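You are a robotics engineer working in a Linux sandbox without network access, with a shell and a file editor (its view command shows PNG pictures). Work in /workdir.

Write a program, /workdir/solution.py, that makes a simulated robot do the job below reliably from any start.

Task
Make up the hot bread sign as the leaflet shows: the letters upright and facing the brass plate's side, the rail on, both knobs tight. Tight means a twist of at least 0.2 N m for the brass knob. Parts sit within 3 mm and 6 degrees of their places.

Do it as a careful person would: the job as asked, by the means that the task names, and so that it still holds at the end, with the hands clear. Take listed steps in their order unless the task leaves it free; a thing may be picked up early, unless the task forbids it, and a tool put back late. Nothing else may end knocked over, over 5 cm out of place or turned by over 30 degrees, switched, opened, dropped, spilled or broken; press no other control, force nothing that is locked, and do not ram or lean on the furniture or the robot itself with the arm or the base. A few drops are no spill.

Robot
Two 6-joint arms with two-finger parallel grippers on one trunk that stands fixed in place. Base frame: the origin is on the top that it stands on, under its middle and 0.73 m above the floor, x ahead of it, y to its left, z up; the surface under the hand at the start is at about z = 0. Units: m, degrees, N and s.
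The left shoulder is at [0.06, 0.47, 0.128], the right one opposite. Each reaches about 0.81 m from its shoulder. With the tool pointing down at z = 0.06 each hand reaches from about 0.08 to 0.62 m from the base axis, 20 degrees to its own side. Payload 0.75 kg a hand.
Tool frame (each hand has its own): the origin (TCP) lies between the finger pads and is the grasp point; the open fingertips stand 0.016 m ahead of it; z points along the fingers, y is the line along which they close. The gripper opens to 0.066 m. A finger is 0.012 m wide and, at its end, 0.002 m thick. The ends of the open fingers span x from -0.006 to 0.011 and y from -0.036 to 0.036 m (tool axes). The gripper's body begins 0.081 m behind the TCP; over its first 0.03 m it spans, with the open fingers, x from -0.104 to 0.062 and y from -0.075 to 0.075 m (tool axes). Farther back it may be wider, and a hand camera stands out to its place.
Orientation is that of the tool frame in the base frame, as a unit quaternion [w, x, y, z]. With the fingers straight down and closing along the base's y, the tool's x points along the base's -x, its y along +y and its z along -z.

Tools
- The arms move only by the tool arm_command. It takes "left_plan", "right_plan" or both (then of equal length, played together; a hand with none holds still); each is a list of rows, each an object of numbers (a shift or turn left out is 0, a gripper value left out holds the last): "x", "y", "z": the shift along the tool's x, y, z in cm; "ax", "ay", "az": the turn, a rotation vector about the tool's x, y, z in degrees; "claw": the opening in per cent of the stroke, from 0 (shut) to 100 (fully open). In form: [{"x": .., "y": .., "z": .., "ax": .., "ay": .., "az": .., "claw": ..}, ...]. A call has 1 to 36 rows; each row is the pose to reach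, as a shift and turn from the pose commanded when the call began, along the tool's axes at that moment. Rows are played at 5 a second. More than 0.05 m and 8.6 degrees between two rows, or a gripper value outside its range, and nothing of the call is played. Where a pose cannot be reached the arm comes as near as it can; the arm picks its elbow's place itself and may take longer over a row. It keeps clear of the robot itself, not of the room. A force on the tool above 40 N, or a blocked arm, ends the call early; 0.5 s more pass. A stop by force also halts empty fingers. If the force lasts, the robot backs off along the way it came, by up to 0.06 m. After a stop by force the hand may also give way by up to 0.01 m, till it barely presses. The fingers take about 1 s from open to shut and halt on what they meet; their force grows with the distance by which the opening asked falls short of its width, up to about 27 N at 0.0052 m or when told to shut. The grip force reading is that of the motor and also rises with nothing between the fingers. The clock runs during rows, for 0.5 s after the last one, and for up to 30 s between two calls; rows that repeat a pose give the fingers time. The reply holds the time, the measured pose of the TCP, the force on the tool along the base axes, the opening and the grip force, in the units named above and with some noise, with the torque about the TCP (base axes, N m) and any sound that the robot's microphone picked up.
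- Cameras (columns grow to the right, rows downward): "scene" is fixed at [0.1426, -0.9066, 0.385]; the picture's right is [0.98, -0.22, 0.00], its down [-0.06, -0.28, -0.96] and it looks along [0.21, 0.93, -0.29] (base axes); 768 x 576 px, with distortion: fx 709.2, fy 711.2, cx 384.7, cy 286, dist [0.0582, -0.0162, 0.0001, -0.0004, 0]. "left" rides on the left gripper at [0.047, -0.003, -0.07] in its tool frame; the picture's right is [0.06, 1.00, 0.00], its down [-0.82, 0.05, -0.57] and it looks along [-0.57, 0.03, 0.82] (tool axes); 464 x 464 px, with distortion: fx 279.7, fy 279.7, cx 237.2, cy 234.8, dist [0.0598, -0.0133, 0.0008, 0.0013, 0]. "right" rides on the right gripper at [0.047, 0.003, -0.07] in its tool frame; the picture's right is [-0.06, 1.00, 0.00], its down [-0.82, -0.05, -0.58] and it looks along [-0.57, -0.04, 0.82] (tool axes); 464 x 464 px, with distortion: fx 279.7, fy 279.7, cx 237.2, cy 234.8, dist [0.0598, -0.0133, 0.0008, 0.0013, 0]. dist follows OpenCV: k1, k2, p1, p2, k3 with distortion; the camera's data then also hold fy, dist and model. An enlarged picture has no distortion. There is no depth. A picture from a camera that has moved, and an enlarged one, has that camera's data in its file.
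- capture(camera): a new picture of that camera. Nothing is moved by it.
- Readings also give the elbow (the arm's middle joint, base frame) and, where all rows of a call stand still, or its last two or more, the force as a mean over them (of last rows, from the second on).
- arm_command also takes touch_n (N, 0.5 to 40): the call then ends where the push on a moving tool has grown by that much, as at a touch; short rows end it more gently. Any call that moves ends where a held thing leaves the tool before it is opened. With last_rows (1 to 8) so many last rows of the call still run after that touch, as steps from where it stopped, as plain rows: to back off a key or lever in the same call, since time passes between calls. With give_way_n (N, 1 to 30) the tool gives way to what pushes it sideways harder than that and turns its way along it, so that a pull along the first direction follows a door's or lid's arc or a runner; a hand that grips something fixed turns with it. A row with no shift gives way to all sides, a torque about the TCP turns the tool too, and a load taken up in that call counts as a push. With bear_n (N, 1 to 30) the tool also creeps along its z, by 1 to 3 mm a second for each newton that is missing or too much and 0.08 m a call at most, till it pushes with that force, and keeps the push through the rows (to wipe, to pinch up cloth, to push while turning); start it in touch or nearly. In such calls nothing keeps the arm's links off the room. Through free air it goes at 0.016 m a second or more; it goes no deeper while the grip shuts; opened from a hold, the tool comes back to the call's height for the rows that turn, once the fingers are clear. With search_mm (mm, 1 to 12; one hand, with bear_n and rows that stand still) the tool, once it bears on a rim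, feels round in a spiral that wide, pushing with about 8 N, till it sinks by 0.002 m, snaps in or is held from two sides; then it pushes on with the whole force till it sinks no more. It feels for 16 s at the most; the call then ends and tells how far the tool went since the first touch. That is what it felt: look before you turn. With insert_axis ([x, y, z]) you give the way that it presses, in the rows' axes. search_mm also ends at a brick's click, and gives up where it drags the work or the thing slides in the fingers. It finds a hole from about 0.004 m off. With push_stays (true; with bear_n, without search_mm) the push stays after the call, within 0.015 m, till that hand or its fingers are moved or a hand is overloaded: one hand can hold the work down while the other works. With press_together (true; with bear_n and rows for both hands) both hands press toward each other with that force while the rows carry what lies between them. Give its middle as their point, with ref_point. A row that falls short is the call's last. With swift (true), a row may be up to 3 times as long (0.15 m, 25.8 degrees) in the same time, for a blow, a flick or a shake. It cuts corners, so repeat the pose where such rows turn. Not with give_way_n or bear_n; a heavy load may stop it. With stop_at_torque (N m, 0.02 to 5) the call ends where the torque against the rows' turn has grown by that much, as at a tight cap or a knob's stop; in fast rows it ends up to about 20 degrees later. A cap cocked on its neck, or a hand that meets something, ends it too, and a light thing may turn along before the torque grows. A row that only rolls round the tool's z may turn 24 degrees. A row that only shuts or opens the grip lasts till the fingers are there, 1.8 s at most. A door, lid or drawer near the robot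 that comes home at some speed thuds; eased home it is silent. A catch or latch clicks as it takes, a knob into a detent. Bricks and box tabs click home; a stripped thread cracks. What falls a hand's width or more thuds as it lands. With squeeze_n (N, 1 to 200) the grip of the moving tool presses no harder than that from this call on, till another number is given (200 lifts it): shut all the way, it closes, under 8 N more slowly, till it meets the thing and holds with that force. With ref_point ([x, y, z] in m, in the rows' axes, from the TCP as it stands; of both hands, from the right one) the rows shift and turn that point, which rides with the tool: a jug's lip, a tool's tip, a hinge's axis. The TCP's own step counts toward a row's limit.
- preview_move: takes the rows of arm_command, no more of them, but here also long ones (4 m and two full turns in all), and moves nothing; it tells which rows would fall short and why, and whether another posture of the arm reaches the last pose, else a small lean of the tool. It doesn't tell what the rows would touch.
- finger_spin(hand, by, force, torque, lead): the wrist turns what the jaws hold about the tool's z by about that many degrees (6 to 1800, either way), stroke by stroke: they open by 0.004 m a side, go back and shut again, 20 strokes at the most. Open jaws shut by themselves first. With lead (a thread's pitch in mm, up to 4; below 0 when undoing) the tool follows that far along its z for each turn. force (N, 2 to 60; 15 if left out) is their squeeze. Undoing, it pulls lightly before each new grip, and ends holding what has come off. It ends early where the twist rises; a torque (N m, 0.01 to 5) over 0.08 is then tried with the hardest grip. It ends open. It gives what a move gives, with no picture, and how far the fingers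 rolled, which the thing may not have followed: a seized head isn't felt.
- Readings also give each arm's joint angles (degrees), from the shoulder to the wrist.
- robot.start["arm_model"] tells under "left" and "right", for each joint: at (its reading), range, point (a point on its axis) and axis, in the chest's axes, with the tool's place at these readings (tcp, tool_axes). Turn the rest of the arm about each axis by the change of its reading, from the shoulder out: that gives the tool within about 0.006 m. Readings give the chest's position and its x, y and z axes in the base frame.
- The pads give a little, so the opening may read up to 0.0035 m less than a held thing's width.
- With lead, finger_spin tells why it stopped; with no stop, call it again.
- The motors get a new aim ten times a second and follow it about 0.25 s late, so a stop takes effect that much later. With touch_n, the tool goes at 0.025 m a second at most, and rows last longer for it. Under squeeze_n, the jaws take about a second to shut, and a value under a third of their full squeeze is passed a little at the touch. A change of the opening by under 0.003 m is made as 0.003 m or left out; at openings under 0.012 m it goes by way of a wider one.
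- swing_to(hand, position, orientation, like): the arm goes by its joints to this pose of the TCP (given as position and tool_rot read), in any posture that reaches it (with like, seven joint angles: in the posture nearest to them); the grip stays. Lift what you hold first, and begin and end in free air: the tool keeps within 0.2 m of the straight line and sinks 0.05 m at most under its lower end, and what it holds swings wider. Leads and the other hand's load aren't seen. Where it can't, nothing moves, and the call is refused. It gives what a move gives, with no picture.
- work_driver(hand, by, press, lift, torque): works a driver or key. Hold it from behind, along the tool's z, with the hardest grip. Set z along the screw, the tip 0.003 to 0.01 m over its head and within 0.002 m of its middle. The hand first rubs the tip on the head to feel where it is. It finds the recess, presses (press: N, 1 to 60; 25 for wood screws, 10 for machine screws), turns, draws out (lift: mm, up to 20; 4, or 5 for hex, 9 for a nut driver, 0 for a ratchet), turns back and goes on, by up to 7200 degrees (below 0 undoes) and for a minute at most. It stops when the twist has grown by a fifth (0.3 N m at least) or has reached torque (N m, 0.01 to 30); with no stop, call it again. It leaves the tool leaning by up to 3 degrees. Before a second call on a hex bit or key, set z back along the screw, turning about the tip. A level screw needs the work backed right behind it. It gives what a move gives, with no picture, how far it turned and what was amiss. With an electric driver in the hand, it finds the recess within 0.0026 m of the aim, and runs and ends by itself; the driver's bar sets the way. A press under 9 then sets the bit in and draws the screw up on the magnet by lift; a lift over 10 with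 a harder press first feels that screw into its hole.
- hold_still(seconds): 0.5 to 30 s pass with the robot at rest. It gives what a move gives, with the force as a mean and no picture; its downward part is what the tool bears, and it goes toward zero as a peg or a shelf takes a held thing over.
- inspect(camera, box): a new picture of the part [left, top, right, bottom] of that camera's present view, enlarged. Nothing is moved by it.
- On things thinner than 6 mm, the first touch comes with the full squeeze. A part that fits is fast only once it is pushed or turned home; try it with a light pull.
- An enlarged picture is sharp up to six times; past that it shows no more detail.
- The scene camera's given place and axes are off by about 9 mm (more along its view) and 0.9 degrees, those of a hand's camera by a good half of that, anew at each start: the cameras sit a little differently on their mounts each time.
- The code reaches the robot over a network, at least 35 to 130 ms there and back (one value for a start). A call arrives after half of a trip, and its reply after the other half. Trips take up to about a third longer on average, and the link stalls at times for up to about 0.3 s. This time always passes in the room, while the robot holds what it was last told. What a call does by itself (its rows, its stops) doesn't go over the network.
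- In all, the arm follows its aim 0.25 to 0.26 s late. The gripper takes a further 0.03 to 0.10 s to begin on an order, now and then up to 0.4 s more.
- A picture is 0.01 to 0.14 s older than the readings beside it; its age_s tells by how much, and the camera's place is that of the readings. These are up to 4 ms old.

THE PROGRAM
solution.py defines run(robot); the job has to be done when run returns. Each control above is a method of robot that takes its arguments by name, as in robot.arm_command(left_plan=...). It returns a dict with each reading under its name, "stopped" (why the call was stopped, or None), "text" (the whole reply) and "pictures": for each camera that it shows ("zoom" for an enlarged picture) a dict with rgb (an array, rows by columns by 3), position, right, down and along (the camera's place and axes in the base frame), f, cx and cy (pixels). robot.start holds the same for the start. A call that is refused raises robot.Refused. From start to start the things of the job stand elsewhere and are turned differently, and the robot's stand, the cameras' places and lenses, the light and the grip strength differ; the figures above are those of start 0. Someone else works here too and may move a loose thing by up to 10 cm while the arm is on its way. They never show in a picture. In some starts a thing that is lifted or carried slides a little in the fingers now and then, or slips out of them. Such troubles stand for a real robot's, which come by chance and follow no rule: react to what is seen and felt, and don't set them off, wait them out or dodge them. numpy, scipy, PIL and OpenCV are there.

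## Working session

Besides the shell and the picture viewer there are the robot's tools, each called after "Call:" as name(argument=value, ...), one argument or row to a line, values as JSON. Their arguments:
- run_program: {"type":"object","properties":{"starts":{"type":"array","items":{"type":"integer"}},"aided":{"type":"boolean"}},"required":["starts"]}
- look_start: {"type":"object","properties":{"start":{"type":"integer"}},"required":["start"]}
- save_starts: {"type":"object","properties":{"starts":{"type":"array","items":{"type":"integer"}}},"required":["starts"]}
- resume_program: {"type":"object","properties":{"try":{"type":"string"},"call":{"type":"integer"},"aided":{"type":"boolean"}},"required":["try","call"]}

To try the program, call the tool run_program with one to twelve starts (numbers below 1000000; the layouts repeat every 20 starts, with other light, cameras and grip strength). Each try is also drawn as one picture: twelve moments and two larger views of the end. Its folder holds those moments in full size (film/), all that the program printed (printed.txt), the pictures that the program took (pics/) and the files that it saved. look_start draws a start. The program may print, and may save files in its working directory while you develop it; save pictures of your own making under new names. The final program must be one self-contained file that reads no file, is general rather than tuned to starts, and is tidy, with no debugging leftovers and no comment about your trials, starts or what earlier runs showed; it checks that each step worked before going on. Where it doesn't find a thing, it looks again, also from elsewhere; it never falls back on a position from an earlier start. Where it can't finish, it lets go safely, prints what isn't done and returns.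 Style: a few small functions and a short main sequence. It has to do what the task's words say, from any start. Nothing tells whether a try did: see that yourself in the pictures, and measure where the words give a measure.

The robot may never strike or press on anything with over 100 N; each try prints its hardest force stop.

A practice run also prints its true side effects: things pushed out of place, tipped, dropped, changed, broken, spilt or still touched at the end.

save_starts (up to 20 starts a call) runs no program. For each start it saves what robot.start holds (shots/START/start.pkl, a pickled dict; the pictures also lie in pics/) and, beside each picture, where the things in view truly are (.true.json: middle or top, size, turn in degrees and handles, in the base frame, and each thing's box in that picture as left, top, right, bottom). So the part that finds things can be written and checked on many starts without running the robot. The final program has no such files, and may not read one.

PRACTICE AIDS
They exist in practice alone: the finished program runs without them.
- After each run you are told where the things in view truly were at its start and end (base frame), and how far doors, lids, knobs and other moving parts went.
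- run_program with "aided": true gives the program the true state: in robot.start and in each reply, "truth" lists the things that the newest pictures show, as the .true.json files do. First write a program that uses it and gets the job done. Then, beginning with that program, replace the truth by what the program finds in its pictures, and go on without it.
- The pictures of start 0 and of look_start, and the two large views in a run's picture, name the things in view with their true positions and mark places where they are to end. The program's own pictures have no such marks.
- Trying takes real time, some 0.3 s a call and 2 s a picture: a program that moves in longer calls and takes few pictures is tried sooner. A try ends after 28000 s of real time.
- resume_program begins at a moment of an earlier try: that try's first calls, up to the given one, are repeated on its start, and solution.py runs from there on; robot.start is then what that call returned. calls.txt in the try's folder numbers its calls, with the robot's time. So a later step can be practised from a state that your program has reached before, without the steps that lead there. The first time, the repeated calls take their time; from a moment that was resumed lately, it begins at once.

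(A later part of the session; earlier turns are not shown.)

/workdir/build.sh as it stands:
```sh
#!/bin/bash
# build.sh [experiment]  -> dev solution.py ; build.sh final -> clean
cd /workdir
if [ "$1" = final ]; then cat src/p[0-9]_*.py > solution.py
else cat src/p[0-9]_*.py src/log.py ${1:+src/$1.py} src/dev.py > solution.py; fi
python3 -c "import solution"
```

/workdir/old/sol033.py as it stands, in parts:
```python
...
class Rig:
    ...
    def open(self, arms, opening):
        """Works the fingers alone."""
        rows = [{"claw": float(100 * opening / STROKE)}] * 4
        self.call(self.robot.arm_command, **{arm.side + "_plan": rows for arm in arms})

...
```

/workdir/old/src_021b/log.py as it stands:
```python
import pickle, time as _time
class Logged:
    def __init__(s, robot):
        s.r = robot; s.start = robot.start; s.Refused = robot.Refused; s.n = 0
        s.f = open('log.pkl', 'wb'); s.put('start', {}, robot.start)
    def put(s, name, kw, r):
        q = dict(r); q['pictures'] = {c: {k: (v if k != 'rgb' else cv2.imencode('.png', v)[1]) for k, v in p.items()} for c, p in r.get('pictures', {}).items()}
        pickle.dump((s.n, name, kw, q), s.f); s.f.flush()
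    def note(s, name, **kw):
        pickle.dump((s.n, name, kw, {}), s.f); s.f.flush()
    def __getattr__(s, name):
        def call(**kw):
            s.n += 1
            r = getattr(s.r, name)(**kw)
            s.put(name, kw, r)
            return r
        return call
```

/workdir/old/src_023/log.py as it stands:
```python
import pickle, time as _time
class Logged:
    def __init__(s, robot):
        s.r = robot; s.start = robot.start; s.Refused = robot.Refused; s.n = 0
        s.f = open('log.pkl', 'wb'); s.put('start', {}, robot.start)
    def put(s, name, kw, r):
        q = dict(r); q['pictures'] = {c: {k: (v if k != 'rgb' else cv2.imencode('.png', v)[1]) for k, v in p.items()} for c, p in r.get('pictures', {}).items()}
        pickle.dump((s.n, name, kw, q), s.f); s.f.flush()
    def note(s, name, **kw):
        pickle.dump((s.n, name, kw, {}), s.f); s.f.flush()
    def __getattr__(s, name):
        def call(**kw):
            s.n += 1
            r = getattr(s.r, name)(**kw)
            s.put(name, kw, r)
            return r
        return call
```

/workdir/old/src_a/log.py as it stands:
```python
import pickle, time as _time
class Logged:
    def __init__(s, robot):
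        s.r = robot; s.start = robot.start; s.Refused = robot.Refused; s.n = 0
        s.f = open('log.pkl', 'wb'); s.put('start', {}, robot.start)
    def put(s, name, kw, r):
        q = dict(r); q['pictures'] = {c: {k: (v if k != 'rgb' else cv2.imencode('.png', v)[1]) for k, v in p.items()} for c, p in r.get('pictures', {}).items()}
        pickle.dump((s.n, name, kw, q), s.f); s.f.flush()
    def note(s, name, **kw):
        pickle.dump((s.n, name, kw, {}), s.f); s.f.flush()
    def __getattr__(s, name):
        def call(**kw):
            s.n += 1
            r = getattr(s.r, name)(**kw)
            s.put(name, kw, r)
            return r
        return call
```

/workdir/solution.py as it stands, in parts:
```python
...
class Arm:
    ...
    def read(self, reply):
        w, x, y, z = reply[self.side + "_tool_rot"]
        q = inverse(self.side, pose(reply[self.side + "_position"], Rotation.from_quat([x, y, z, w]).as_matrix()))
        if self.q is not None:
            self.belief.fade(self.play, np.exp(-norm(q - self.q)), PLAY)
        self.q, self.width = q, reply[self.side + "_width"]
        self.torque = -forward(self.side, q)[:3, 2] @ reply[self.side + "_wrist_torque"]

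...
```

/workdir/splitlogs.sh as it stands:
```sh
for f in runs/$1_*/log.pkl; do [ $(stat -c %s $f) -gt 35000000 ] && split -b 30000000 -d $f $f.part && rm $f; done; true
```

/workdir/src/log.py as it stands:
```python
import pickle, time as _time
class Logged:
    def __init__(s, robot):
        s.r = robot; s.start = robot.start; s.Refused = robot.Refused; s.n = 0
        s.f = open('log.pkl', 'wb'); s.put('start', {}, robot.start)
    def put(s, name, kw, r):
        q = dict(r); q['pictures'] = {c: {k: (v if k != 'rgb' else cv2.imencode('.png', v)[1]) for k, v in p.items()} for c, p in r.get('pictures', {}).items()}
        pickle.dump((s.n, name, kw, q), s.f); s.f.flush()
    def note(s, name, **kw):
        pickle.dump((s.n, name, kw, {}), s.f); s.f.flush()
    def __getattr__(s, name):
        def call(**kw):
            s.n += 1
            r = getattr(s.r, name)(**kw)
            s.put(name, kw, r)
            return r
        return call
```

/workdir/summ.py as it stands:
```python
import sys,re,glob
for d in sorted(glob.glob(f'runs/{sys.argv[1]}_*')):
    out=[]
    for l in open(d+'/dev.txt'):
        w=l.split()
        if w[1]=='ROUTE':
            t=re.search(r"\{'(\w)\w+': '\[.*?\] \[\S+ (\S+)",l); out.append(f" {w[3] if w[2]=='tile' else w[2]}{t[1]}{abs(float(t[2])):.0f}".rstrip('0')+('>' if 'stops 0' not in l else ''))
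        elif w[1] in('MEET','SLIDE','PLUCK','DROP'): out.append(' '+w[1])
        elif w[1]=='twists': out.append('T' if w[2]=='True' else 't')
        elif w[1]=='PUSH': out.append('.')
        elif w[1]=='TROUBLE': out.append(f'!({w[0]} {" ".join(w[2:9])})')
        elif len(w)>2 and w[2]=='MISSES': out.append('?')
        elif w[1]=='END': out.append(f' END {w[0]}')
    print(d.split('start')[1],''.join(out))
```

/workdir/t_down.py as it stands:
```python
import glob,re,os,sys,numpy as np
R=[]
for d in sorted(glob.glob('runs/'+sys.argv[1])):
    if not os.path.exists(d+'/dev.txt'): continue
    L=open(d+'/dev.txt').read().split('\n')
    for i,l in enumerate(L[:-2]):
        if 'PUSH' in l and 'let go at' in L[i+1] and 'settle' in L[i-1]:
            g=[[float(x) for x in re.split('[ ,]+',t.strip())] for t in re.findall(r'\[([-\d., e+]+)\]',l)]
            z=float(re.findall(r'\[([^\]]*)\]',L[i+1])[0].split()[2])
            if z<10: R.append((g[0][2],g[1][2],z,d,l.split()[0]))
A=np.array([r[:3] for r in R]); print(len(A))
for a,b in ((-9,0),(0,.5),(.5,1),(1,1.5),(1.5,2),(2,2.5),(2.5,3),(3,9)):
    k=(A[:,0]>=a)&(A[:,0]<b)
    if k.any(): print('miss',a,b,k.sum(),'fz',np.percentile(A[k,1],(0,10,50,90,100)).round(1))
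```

Call:
run_program(
  starts=[826,831,515,47231,827,935,1107,1110],
)

```text
start 826: the program ran to its end; ended at 1222 s after 1014 calls; force stops 0; side effects: none; picture: runs/064_start826/film.png
truly, at the start (base frame, m): sign base middle [0.331, -0.004, 0.048], turned -91.0 degrees; letter e tile middle [0.213, 0.376, 0.035], turned -74.0 degrees; letter q tile middle [0.226, 0.332, 0.035], turned -74.0 degrees; letter t tile middle [0.27, 0.393, 0.055], turned -74.0 degrees; letter n tile middle [0.283, 0.349, 0.055], turned -74.0 degrees; letter u tile middle [0.22, -0.342, 0.035], turned -104.0 degrees; letter p tile middle [0.209, -0.387, 0.035], turned -104.0 degrees; letter o tile middle [0.278, -0.357, 0.055], turned -104.0 degrees; letter e tile middle [0.267, -0.402, 0.055], turned -104.0 degrees; accented letter a tile middle [0.256, -0.446, 0.055], turned -104.0 degrees; sign rail middle [0.429, -0.025, 0.026], turned -87.0 degrees; brass knob middle [0.45, -0.362, 0.013], turned -107.0 degrees; letter f tile middle [0.296, 0.305, 0.055], turned -74.0 degrees; letter block middle [0.255, 0.34, 0.018], turned -74.0 degrees; letter a tile middle [0.239, 0.288, 0.035], turned -74.0 degrees; letter block middle [0.239, -0.394, 0.018], turned -104.0 degrees
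truly, at the end (base frame, m): sign base middle [0.328, -0.005, 0.048], turned -91.0 degrees; letter e tile middle [0.324, -0.16, 0.045], turned -91.0 degrees; letter q tile middle [0.328, 0.02, 0.045], turned -92.0 degrees; letter t tile middle [0.325, -0.125, 0.045], turned -91.0 degrees; letter n tile middle [0.326, -0.088, 0.045], turned -91.0 degrees; letter u tile middle [0.327, -0.016, 0.045], turned -92.0 degrees; letter p tile middle [0.331, 0.15, 0.045], turned -91.0 degrees; letter o tile middle [0.329, 0.077, 0.045], turned -91.0 degrees; letter e tile middle [0.327, -0.052, 0.045], turned -91.0 degrees; accented letter a tile middle [0.33, 0.113, 0.045], turned -90.0 degrees; sign rail middle [0.328, -0.006, 0.077], turned -91.0 degrees; brass knob middle [0.331, 0.187, 0.098], turned -113.0 degrees; brass knob middle [0.324, -0.197, 0.098], turned -96.0 degrees; letter f tile middle [0.297, 0.305, 0.055], turned -74.0 degrees; letter block middle [0.255, 0.341, 0.018], turned -74.0 degrees; letter r tile middle [0.198, -0.432, 0.035], turned -104.0 degrees

start 831: the program ran to its end; ended at 1472 s after 1140 calls; force stops 0; side effects: none; picture: runs/064_start831/film.png
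truly, at the start (base frame, m): sign base middle [0.227, 0.121, 0.048], turned -87.0 degrees; letter e tile middle [0.215, 0.541, 0.035], turned -79.0 degrees; letter q tile middle [0.224, 0.496, 0.035], turned -79.0 degrees; letter t tile middle [0.274, 0.553, 0.055], turned -79.0 degrees; letter u tile middle [0.194, -0.157, 0.035], turned -100.0 degrees; letter p tile middle [0.186, -0.202, 0.035], turned -100.0 degrees; letter o tile middle [0.253, -0.167, 0.055], turned -100.0 degrees; letter e tile middle [0.245, -0.212, 0.055], turned -100.0 degrees; accented letter a tile middle [0.237, -0.258, 0.055], turned -100.0 degrees; sign rail middle [0.351, 0.103, 0.026], turned 94.0 degrees; brass knob middle [0.001, 0.143, 0.013], turned -117.0 degrees; brass knob middle [0.357, -0.248, 0.013], turned 91.0 degrees; rail rest middle [0.358, 0.122, 0.009], turned -86.0 degrees; letter block middle [0.216, -0.207, 0.018], turned -100.0 degrees; leaflet middle [0.54, 0.02, 0.133], turned -96.0 degrees; letter r tile middle [0.178, -0.248, 0.035], turned -100.0 degrees
truly, at the end (base frame, m): sign base middle [0.229, 0.121, 0.048], turned -88.0 degrees; letter e tile middle [0.233, -0.034, 0.045], turned -88.0 degrees; letter q tile middle [0.228, 0.146, 0.045], turned -88.0 degrees; letter t tile middle [0.232, 0.002, 0.045], turned -88.0 degrees; letter n tile middle [0.231, 0.038, 0.045], turned -88.0 degrees; letter u tile middle [0.229, 0.11, 0.045], turned -88.0 degrees; letter p tile middle [0.223, 0.276, 0.045], turned -88.0 degrees; letter o tile middle [0.225, 0.204, 0.045], turned -88.0 degrees; letter e tile middle [0.23, 0.074, 0.045], turned -88.0 degrees; accented letter a tile middle [0.224, 0.24, 0.045], turned -88.0 degrees; sign rail middle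 [0.229, 0.121, 0.078], turned 92.0 degrees; brass knob middle [0.222, 0.313, 0.099], turned 141.0 degrees; brass knob middle [0.236, -0.071, 0.099], turned -142.0 degrees; letter f tile middle [0.292, 0.463, 0.055], turned -79.0 degrees; letter a tile middle [0.233, 0.451, 0.035], turned -79.0 degrees; letter block middle [0.254, 0.502, 0.018], turned -79.0 degrees
Setback: the arm fell short: stopped in row 5 (right hand): the held thing left the tool; the commanded pose is now the measured one

start 515: the program ran to its end; ended at 1220 s after 1002 calls; force stops 0; side effects: none; picture: runs/064_start515/film.png
truly, at the start (base frame, m): sign base middle [0.256, -0.005, 0.048], turned -94.0 degrees; letter e tile middle [0.202, 0.439, 0.035], turned -105.0 degrees; letter q tile middle [0.19, 0.395, 0.035], turned -105.0 degrees; letter t tile middle [0.26, 0.423, 0.055], turned -105.0 degrees; letter n tile middle [0.247, 0.379, 0.055], turned -105.0 degrees; letter u tile middle [0.194, -0.322, 0.035], turned -68.0 degrees; letter p tile middle [0.211, -0.364, 0.035], turned -68.0 degrees; letter o tile middle [0.25, -0.3, 0.055], turned -68.0 degrees; letter e tile middle [0.267, -0.342, 0.055], turned -68.0 degrees; accented letter a tile middle [0.284, -0.385, 0.055], turned -68.0 degrees; sign rail middle [0.405, -0.036, 0.026], turned -90.0 degrees; brass knob middle [0.547, 0.297, 0.013], turned -4.0 degrees; brass knob middle [0.47, -0.346, 0.013], turned -41.0 degrees; letter block middle [0.24, -0.353, 0.018], turned -68.0 degrees; letter r tile middle [0.228, -0.407, 0.035], turned -68.0 degrees; letter block middle [0.219, 0.387, 0.018], turned -105.0 degrees
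truly, at the end (base frame, m): sign base middle [0.254, -0.005, 0.048], turned -94.0 degrees; letter e tile middle [0.242, -0.159, 0.045], turned -94.0 degrees; letter q tile middle [0.256, 0.02, 0.045], turned -94.0 degrees; letter t tile middle [0.245, -0.123, 0.045], turned -95.0 degrees; letter n tile middle [0.247, -0.087, 0.045], turned -94.0 degrees; letter u tile middle [0.253, -0.015, 0.045], turned -94.0 degrees; letter p tile middle [0.266, 0.149, 0.045], turned -94.0 degrees; letter o tile middle [0.261, 0.078, 0.045], turned -94.0 degrees; letter e tile middle [0.25, -0.051, 0.045], turned -94.0 degrees; accented letter a tile middle [0.263, 0.114, 0.045], turned -94.0 degrees; sign rail middle [0.255, -0.005, 0.077], turned -94.0 degrees; brass knob middle [0.269, 0.187, 0.098], turned 39.0 degrees; brass knob middle [0.239, -0.196, 0.098], turned -60.0 degrees; letter f tile middle [0.236, 0.335, 0.055], turned -105.0 degrees; letter block middle [0.22, 0.387, 0.018], turned -105.0 degrees; letter a tile middle [0.178, 0.35, 0.035], turned -105.0 degrees

start 47231: the program ran to its end; ended at 1272 s after 1056 calls; force stops 0; side effects: none; picture: runs/064_start47231/film.png
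truly, at the start (base frame, m): sign base middle [0.227, 0.121, 0.048], turned -87.0 degrees; letter e tile middle [0.215, 0.541, 0.035], turned -79.0 degrees; letter q tile middle [0.224, 0.496, 0.035], turned -79.0 degrees; letter n tile middle [0.283, 0.507, 0.055], turned -79.0 degrees; letter u tile middle [0.194, -0.157, 0.035], turned -100.0 degrees; letter p tile middle [0.186, -0.202, 0.035], turned -100.0 degrees; letter o tile middle [0.253, -0.167, 0.055], turned -100.0 degrees; letter e tile middle [0.245, -0.212, 0.055], turned -100.0 degrees; accented letter a tile middle [0.237, -0.258, 0.055], turned -100.0 degrees; sign rail middle [0.351, 0.103, 0.026], turned 94.0 degrees; brass knob middle [0.001, 0.143, 0.013], turned -117.0 degrees; brass knob middle [0.357, -0.248, 0.013], turned 91.0 degrees; rail rest middle [0.358, 0.122, 0.009], turned -86.0 degrees; letter block middle [0.216, -0.207, 0.018], turned -100.0 degrees; letter r tile middle [0.178, -0.248, 0.035], turned -100.0 degrees; leaflet middle [0.54, 0.02, 0.133], turned -96.0 degrees
truly, at the end (base frame, m): sign base middle [0.225, 0.122, 0.048], turned -87.0 degrees; letter e tile middle [0.234, -0.033, 0.045], turned -87.0 degrees; letter q tile middle [0.224, 0.148, 0.045], turned -87.0 degrees; letter t tile middle [0.232, 0.003, 0.045], turned -87.0 degrees; letter n tile middle [0.23, 0.04, 0.045], turned -87.0 degrees; letter u tile middle [0.226, 0.111, 0.045], turned -87.0 degrees; letter p tile middle [0.216, 0.277, 0.045], turned -87.0 degrees; letter o tile middle [0.22, 0.205, 0.045], turned -87.0 degrees; letter e tile middle [0.228, 0.076, 0.045], turned -87.0 degrees; accented letter a tile middle [0.218, 0.241, 0.045], turned -87.0 degrees; sign rail middle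 [0.226, 0.122, 0.078], turned 93.0 degrees; brass knob middle [0.214, 0.314, 0.098], turned 176.0 degrees; brass knob middle [0.236, -0.069, 0.098], turned 49.0 degrees; letter f tile middle [0.292, 0.462, 0.055], turned -79.0 degrees; letter a tile middle [0.234, 0.451, 0.035], turned -79.0 degrees; letter block middle [0.255, 0.502, 0.018], turned -79.0 degrees

start 827: the program ran to its end; ended at 1244 s after 976 calls; force stops 0; side effects: none; picture: runs/064_start827/film.png
truly, at the start (base frame, m): sign base middle [0.191, 0.096, 0.048], turned -85.0 degrees; letter e tile middle [0.223, 0.487, 0.035], turned -93.0 degrees; letter q tile middle [0.22, 0.441, 0.035], turned -93.0 degrees; letter t tile middle [0.283, 0.483, 0.055], turned -93.0 degrees; letter n tile middle [0.28, 0.437, 0.055], turned -93.0 degrees; letter u tile middle [0.199, -0.216, 0.035], turned -67.0 degrees; letter p tile middle [0.217, -0.258, 0.035], turned -67.0 degrees; letter o tile middle [0.254, -0.193, 0.055], turned -67.0 degrees; letter e tile middle [0.272, -0.235, 0.055], turned -67.0 degrees; accented letter a tile middle [0.29, -0.277, 0.055], turned -67.0 degrees; sign rail middle [0.311, 0.1, 0.026], turned -85.0 degrees; brass knob middle [0.454, -0.234, 0.013], turned 153.0 degrees; rail rest middle [0.311, 0.1, 0.009], turned -85.0 degrees; letter block middle [0.245, -0.246, 0.018], turned -67.0 degrees; letter r tile middle [0.235, -0.301, 0.035], turned -67.0 degrees; leaflet middle [0.571, 0.117, 0.133], turned -78.0 degrees
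truly, at the end (base frame, m): sign base middle [0.191, 0.096, 0.048], turned -85.0 degrees; letter e tile middle [0.203, -0.059, 0.045], turned -87.0 degrees; letter q tile middle [0.189, 0.121, 0.045], turned -85.0 degrees; letter t tile middle [0.2, -0.023, 0.045], turned -85.0 degrees; letter n tile middle [0.198, 0.013, 0.045], turned -86.0 degrees; letter u tile middle [0.191, 0.085, 0.045], turned -85.0 degrees; letter p tile middle [0.178, 0.25, 0.045], turned -85.0 degrees; letter o tile middle [0.184, 0.179, 0.045], turned -85.0 degrees; letter e tile middle [0.195, 0.049, 0.045], turned -85.0 degrees; accented letter a tile middle [0.181, 0.214, 0.045], turned -84.0 degrees; sign rail middle [0.191, 0.097, 0.078], turned -85.0 degrees; brass knob middle [0.175, 0.287, 0.099], turned -51.0 degrees; brass knob middle [0.207, -0.095, 0.099], turned 112.0 degrees; letter f tile middle [0.277, 0.391, 0.055], turned -94.0 degrees; letter a tile middle [0.218, 0.395, 0.035], turned -94.0 degrees; letter block middle [0.251, 0.439, 0.018], turned -94.0 degrees
Setback: the rail is no longer where it was

start 935: the program ran to its end; ended at 1214 s after 1023 calls; force stops 0; side effects: none; picture: runs/064_start935/film.png
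truly, at the start (base frame, m): sign base middle [0.256, -0.005, 0.048], turned -94.0 degrees; letter e tile middle [0.202, 0.439, 0.035], turned -105.0 degrees; letter q tile middle [0.19, 0.395, 0.035], turned -105.0 degrees; letter t tile middle [0.26, 0.423, 0.055], turned -105.0 degrees; letter n tile middle [0.248, 0.379, 0.055], turned -105.0 degrees; letter u tile middle [0.194, -0.322, 0.035], turned -69.0 degrees; letter p tile middle [0.211, -0.364, 0.035], turned -69.0 degrees; letter o tile middle [0.25, -0.3, 0.055], turned -69.0 degrees; letter e tile middle [0.267, -0.342, 0.055], turned -69.0 degrees; accented letter a tile middle [0.284, -0.385, 0.055], turned -69.0 degrees; sign rail middle [0.405, -0.036, 0.026], turned -90.0 degrees; brass knob middle [0.547, 0.297, 0.013], turned -4.0 degrees; brass knob middle [0.47, -0.346, 0.013], turned -41.0 degrees; rail rest middle [0.405, -0.036, 0.009], turned -90.0 degrees; leaflet middle [0.588, -0.061, 0.133], turned -88.0 degrees; letter r tile middle [0.228, -0.407, 0.035], turned -69.0 degrees
truly, at the end (base frame, m): sign base middle [0.255, -0.005, 0.048], turned -94.0 degrees; letter e tile middle [0.242, -0.159, 0.045], turned -94.0 degrees; letter q tile middle [0.256, 0.021, 0.045], turned -94.0 degrees; letter t tile middle [0.245, -0.124, 0.045], turned -94.0 degrees; letter n tile middle [0.248, -0.087, 0.045], turned -94.0 degrees; letter u tile middle [0.253, -0.016, 0.045], turned -94.0 degrees; letter p tile middle [0.266, 0.15, 0.045], turned -94.0 degrees; letter o tile middle [0.261, 0.078, 0.045], turned -94.0 degrees; letter e tile middle [0.251, -0.052, 0.045], turned -94.0 degrees; accented letter a tile middle [0.263, 0.114, 0.045], turned -94.0 degrees; sign rail middle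 [0.254, -0.005, 0.078], turned -94.0 degrees; brass knob middle [0.269, 0.187, 0.098], turned -24.0 degrees; brass knob middle [0.24, -0.196, 0.098], turned -59.0 degrees; letter r tile middle [0.231, -0.406, 0.035], turned -69.0 degrees; letter f tile middle [0.237, 0.335, 0.055], turned -105.0 degrees; letter block middle [0.221, 0.387, 0.018], turned -105.0 degrees

start 1107: the program ran to its end; ended at 1254 s after 994 calls; force stops 0; side effects: none; picture: runs/064_start1107/film.png
truly, at the start (base frame, m): sign base middle [0.191, 0.095, 0.048], turned -85.0 degrees; letter e tile middle [0.223, 0.487, 0.035], turned -94.0 degrees; letter q tile middle [0.22, 0.441, 0.035], turned -94.0 degrees; letter t tile middle [0.283, 0.483, 0.055], turned -94.0 degrees; letter n tile middle [0.28, 0.437, 0.055], turned -94.0 degrees; letter u tile middle [0.199, -0.216, 0.035], turned -67.0 degrees; letter o tile middle [0.254, -0.193, 0.055], turned -67.0 degrees; letter e tile middle [0.272, -0.235, 0.055], turned -67.0 degrees; accented letter a tile middle [0.29, -0.277, 0.055], turned -67.0 degrees; sign rail middle [0.311, 0.1, 0.026], turned -85.0 degrees; brass knob middle [0.516, 0.431, 0.013], turned 16.0 degrees; brass knob middle [0.454, -0.234, 0.013], turned 153.0 degrees; letter block middle [0.245, -0.246, 0.018], turned -67.0 degrees; letter r tile middle [0.235, -0.301, 0.035], turned -67.0 degrees; rail rest middle [0.311, 0.1, 0.009], turned -85.0 degrees; leaflet middle [0.571, 0.117, 0.133], turned -78.0 degrees
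truly, at the end (base frame, m): sign base middle [0.19, 0.096, 0.048], turned -85.0 degrees; letter e tile middle [0.203, -0.059, 0.045], turned -85.0 degrees; letter q tile middle [0.188, 0.121, 0.045], turned -85.0 degrees; letter t tile middle [0.199, -0.023, 0.045], turned -86.0 degrees; letter n tile middle [0.197, 0.013, 0.045], turned -85.0 degrees; letter u tile middle [0.191, 0.085, 0.045], turned -86.0 degrees; letter p tile middle [0.176, 0.25, 0.045], turned -85.0 degrees; letter o tile middle [0.183, 0.179, 0.045], turned -85.0 degrees; letter e tile middle [0.194, 0.049, 0.045], turned -85.0 degrees; accented letter a tile middle [0.18, 0.214, 0.045], turned -86.0 degrees; sign rail middle [0.19, 0.096, 0.078], turned -85.0 degrees; brass knob middle [0.174, 0.287, 0.099], turned -141.0 degrees; brass knob middle [0.206, -0.095, 0.099], turned -177.0 degrees; letter f tile middle [0.277, 0.391, 0.055], turned -94.0 degrees; letter a tile middle [0.217, 0.395, 0.035], turned -94.0 degrees; letter block middle [0.251, 0.439, 0.018], turned -94.0 degrees

start 1110: the program ran to its end; ended at 1382 s after 1065 calls; force stops 0; side effects: none; picture: runs/064_start1110/film.png
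truly, at the start (base frame, m): sign base middle [0.21, 0.089, 0.048], turned 85.0 degrees; letter e tile middle [0.231, 0.483, 0.035], turned -106.0 degrees; letter q tile middle [0.219, 0.439, 0.035], turned -106.0 degrees; letter t tile middle [0.289, 0.467, 0.055], turned -106.0 degrees; letter n tile middle [0.277, 0.423, 0.055], turned -106.0 degrees; letter u tile middle [0.107, -0.211, 0.035], turned -103.0 degrees; letter p tile middle [0.097, -0.256, 0.035], turned -103.0 degrees; letter o tile middle [0.165, -0.225, 0.055], turned -103.0 degrees; letter e tile middle [0.155, -0.27, 0.055], turned -103.0 degrees; accented letter a tile middle [0.145, -0.315, 0.055], turned -103.0 degrees; sign rail middle [0.415, 0.058, 0.013], turned -95.0 degrees; brass knob middle [0.369, 0.38, 0.013], turned -139.0 degrees; brass knob middle [0.253, -0.33, 0.013], turned 149.0 degrees; letter block middle [0.126, -0.263, 0.018], turned -103.0 degrees; letter block middle [0.248, 0.43, 0.018], turned -106.0 degrees; rail rest middle [0.346, 0.068, 0.009], turned -89.0 degrees
truly, at the end (base frame, m): sign base middle [0.207, 0.091, 0.048], turned 86.0 degrees; letter e tile middle [0.21, 0.138, 0.045], turned 85.0 degrees; letter q tile middle [0.206, 0.066, 0.045], turned 86.0 degrees; letter t tile middle [0.215, 0.21, 0.045], turned 86.0 degrees; letter n tile middle [0.213, 0.173, 0.045], turned 86.0 degrees; letter u tile middle [0.208, 0.102, 0.045], turned 87.0 degrees; letter p tile middle [0.197, -0.064, 0.045], turned 86.0 degrees; letter o tile middle [0.202, 0.008, 0.045], turned 86.0 degrees; letter e tile middle [0.218, 0.246, 0.045], turned 86.0 degrees; accented letter a tile middle [0.2, -0.028, 0.045], turned 87.0 degrees; sign rail middle [0.207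, 0.09, 0.077], turned -94.0 degrees; brass knob middle [0.22, 0.282, 0.098], turned 176.0 degrees; brass knob middle [0.194, -0.101, 0.098], turned 101.0 degrees; letter f tile middle [0.264, 0.378, 0.055], turned -106.0 degrees; letter a tile middle [0.206, 0.394, 0.035], turned -106.0 degrees; letter block middle [0.248, 0.431, 0.018], turned -106.0 degrees
```

```bash
cd /workdir && export OMP_NUM_THREADS=1 OPENBLAS_NUM_THREADS=1 && bash splitlogs.sh 064 >/dev/null 2>&1; python3 summ.py 064; python3 t_down.py '064*'; grep -n -B8 -A6 "TROUBLE" runs/064_start827/dev.txt | cut -c1-220
```

```text
1107  Pr>?. Pl.. Ãr>??. Ãl12.. Or>??. Ol12.. Ql>.. Ql.. Ur22??.. Er12.. Nl?.. Tl12??.. El12??.. raill.. knobr..tttttttTT knobl..ttttttttTT END 994
1110  Pr>?. Pr.. Ãr????.. Or>??. Ol.. Ql>.. Ql.. Ur>??. Ul.. El12???... Nl.. Tl????.. Er>?. El.. MEET?. raill.. knobr..tttttttTT knobl..tttttttTT END 1065
47231  Pr>?. Pl.. Ãr>??. Ãl.. Or>??. Ol.. Ql>.. Ql.. Ur22??.. Er22.. Nl?.. Tl12??.. El>??. Er.. raill.. knobr..tttttttTtT knobl..tttttttTtT END 1056
515  Pr>?. Pl.. Ãr>??. Ãl.. Or22??.. Ql>. Ql... Ur??.. Er.. Nl22.. Tl>???. Tr.. El12>??. Er.. raill.. knobr..tttttttTT knobl..tttttttT END 1002
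826  Pr>??. Pl.. Ãr>??. Ãl.. Or>??. Ol.. Ql12?.. Ur12??.. Er.. Nl>?. Nr.. Tl>??. Tr.. El>??. Er.. raill.. knobr..tttttttTT knobl..tttttttT END 1014
827 ? Pr>?. Pl.. Ãr>??. Ãl.. Or>??. Ol12.. Ql>. Ql.. Ur22??.. Er12?.. Nl?.. Tl12?.. El12??..? raill?!(515 the rail is no longer where it) raill.. knobr..tttttttTtT knobl..tttttttT END 976
831  Pr>?. Pl.. Ãr>??. Ãl.. Or>??. Ol.. Ql>. Ql.. Ur22??.. Er22?.. Nl?.. Tl12?.. El>?. Er.. raill.. knobr!(611 the arm fell short: stopped in row) MEET. knobr..ttttttttTtT knobl..tttttttTTtT END 1140
935  Pr>?. Pl.. Ãr>??. Ãl.. Or22??.. Ql>. Ql.. Ur??.. Er.. Nl22.. Tl>??. Tr.. El12>??. Er.. raill.. knobr..tttttttTT knobl..tttttttTT END 1023
38
miss 1.5 2 5 fz [ 9.8 10.2 11.1 13.3 13.6]
miss 2 2.5 16 fz [ 7.2  8.6 12.4 14.4 15.4]
miss 2.5 3 14 fz [ 8.6  8.7 11.8 16.5 18.1]
miss 3 9 3 fz [ 9.4 10.5 14.8 16.2 16.5]
345-498 PUSH [(array([-0.03, -0.04, 1.49]), [0.5, -4.6, 7.5])]
346-499 PUSH [(array([0.64, -0.16, 1.4 ]), [0.3, -5.8, 9.0])]
347-499 let go at [155.7 -0.2 15.3] [-0.1 -0.3 0.2] [(0.0081, [0.3, -5.8, 9.0])]
348-507 r sees base 0.98/350 d[0.6 0.7 -0.9] [0. -0. 0.] -> [193.5 93.5 0.1] [-0. -0. -85.6]
349-507 SIDE tile 90 True ['1.00/64']
350-510 r MISSES rail 0.33/184 0.68/184 -> [320.2 102.2 0. ] [0. -0. 94.3]
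351-510 ROUTE rail from [320.2 102.2 0. ] [0. -0. 94.3] stops 0 to [193.5 93.5 70.1] [0. 0. 94.4] {'left': '[152. -0. 18.5] [180. 0. -0.]', 'right': '[-176. 0. 18.5] [180. 0. 180.]'} 0.1
352-515 l MISSES rail 0.44/236 0.59/236 -> [320.2 102.2 0. ] [0. -0. 94.3]
353:515 TROUBLE the rail is no longer where it was
354-521 recognise rail 1 True 0.65/217 [316. 88. 0.] [0. 0. 94.6]
355-524 recognise rail 2 False 0.47/233 0.71/237 [316. 88. 0.] [0. 0. 94.6]
356-524 recognise rail 2 True 0.81/254 0.57/215 [312.7 99.3 18. ] [-0. -0. 94.4]
357-527 l sees rail 0.72/249 0.72/249 d[-0.5 0.1 -0.1] [0. 0. 0.] -> [312.6 99. 18. ] [-0. 0. 94.4]
358-531 l sees base 0.97/581 d[-0.8 -1. 0. ] [-0.1 0. 0.1] -> [193.1 93.7 0.1] [-0. -0. -85.5]
359-531 SIDE base 90 True ['0.97/582']
```

```bash
cd /workdir && ./build.sh final && cp solution.py old/final065.py && wc -l solution.py && awk 'length>120' solution.py | wc -l && python3 - <<'EOF'
import ast,re,collections
s=open('solution.py').read(); t=ast.parse(s)
words=collections.Counter(re.findall(r'[A-Za-z_]\w*',s))
names=set()
for n in ast.walk(t):
    if isinstance(n,(ast.FunctionDef,ast.ClassDef)): names.add(n.name)
    if isinstance(n,ast.Name) and isinstance(n.ctx,ast.Store): names.add(n.id)
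    if isinstance(n,ast.Attribute) and isinstance(n.ctx,ast.Store): names.add(n.attr)
    if isinstance(n,ast.alias): names.add(n.asname or n.name)
print('unused',[n for n in names if words[n]<2])
EOF
grep -n -i "open(\|print(\|truth\|debug\|start [0-9]\|TODO\|import " solution.py; sed -n 1,30p solution.py; ls runs | sed 's/.*start//' | sort -n | uniq | awk '$1>1000' | tr '\n' ' '
```

```text
1818 solution.py
0
unused ['run']
6:from collections import Counter, namedtuple
7:from contextlib import suppress
8:from functools import lru_cache
9:from itertools import permutations, product
11:import cv2
12:import numpy as np
13:from scipy.spatial import ConvexHull
14:from scipy.spatial.transform import Rotation
1763:            print("Setback:", trouble)
1817:        print(f"Not done: {', '.join(to_do)} ({trouble}).")
"""Makes up the hot bread sign: nine letter tiles, the rail, two knobs.

The hand cameras fit the known outlines of the parts. One Kalman filter turns these fits into the
places of the parts and the errors of both arms, and every grip and every seat is steered by it.
"""
from collections import Counter, namedtuple
from contextlib import suppress
from functools import lru_cache
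from itertools import permutations, product

import cv2
import numpy as np
from scipy.spatial import ConvexHull
from scipy.spatial.transform import Rotation

rad, deg, norm, inv = np.radians, np.degrees, np.linalg.norm, np.linalg.inv
MM = 0.001


class Trouble(Exception):
    """A step did not go as planned."""


# ---------------------------------------------------------------- poses

def pose(p=(0, 0, 0), r=(0, 0, 0)):
    T, r = np.eye(4), np.asarray(r, float)
    T[:3, :3] = r if r.ndim == 2 else cv2.Rodrigues(r)[0]
    T[:3, 3] = p
    return T
1042 1107 1110 2026 5314 8815 12347 31410 47231 64010 70018 260450 333326 777777 900132 987651 
```

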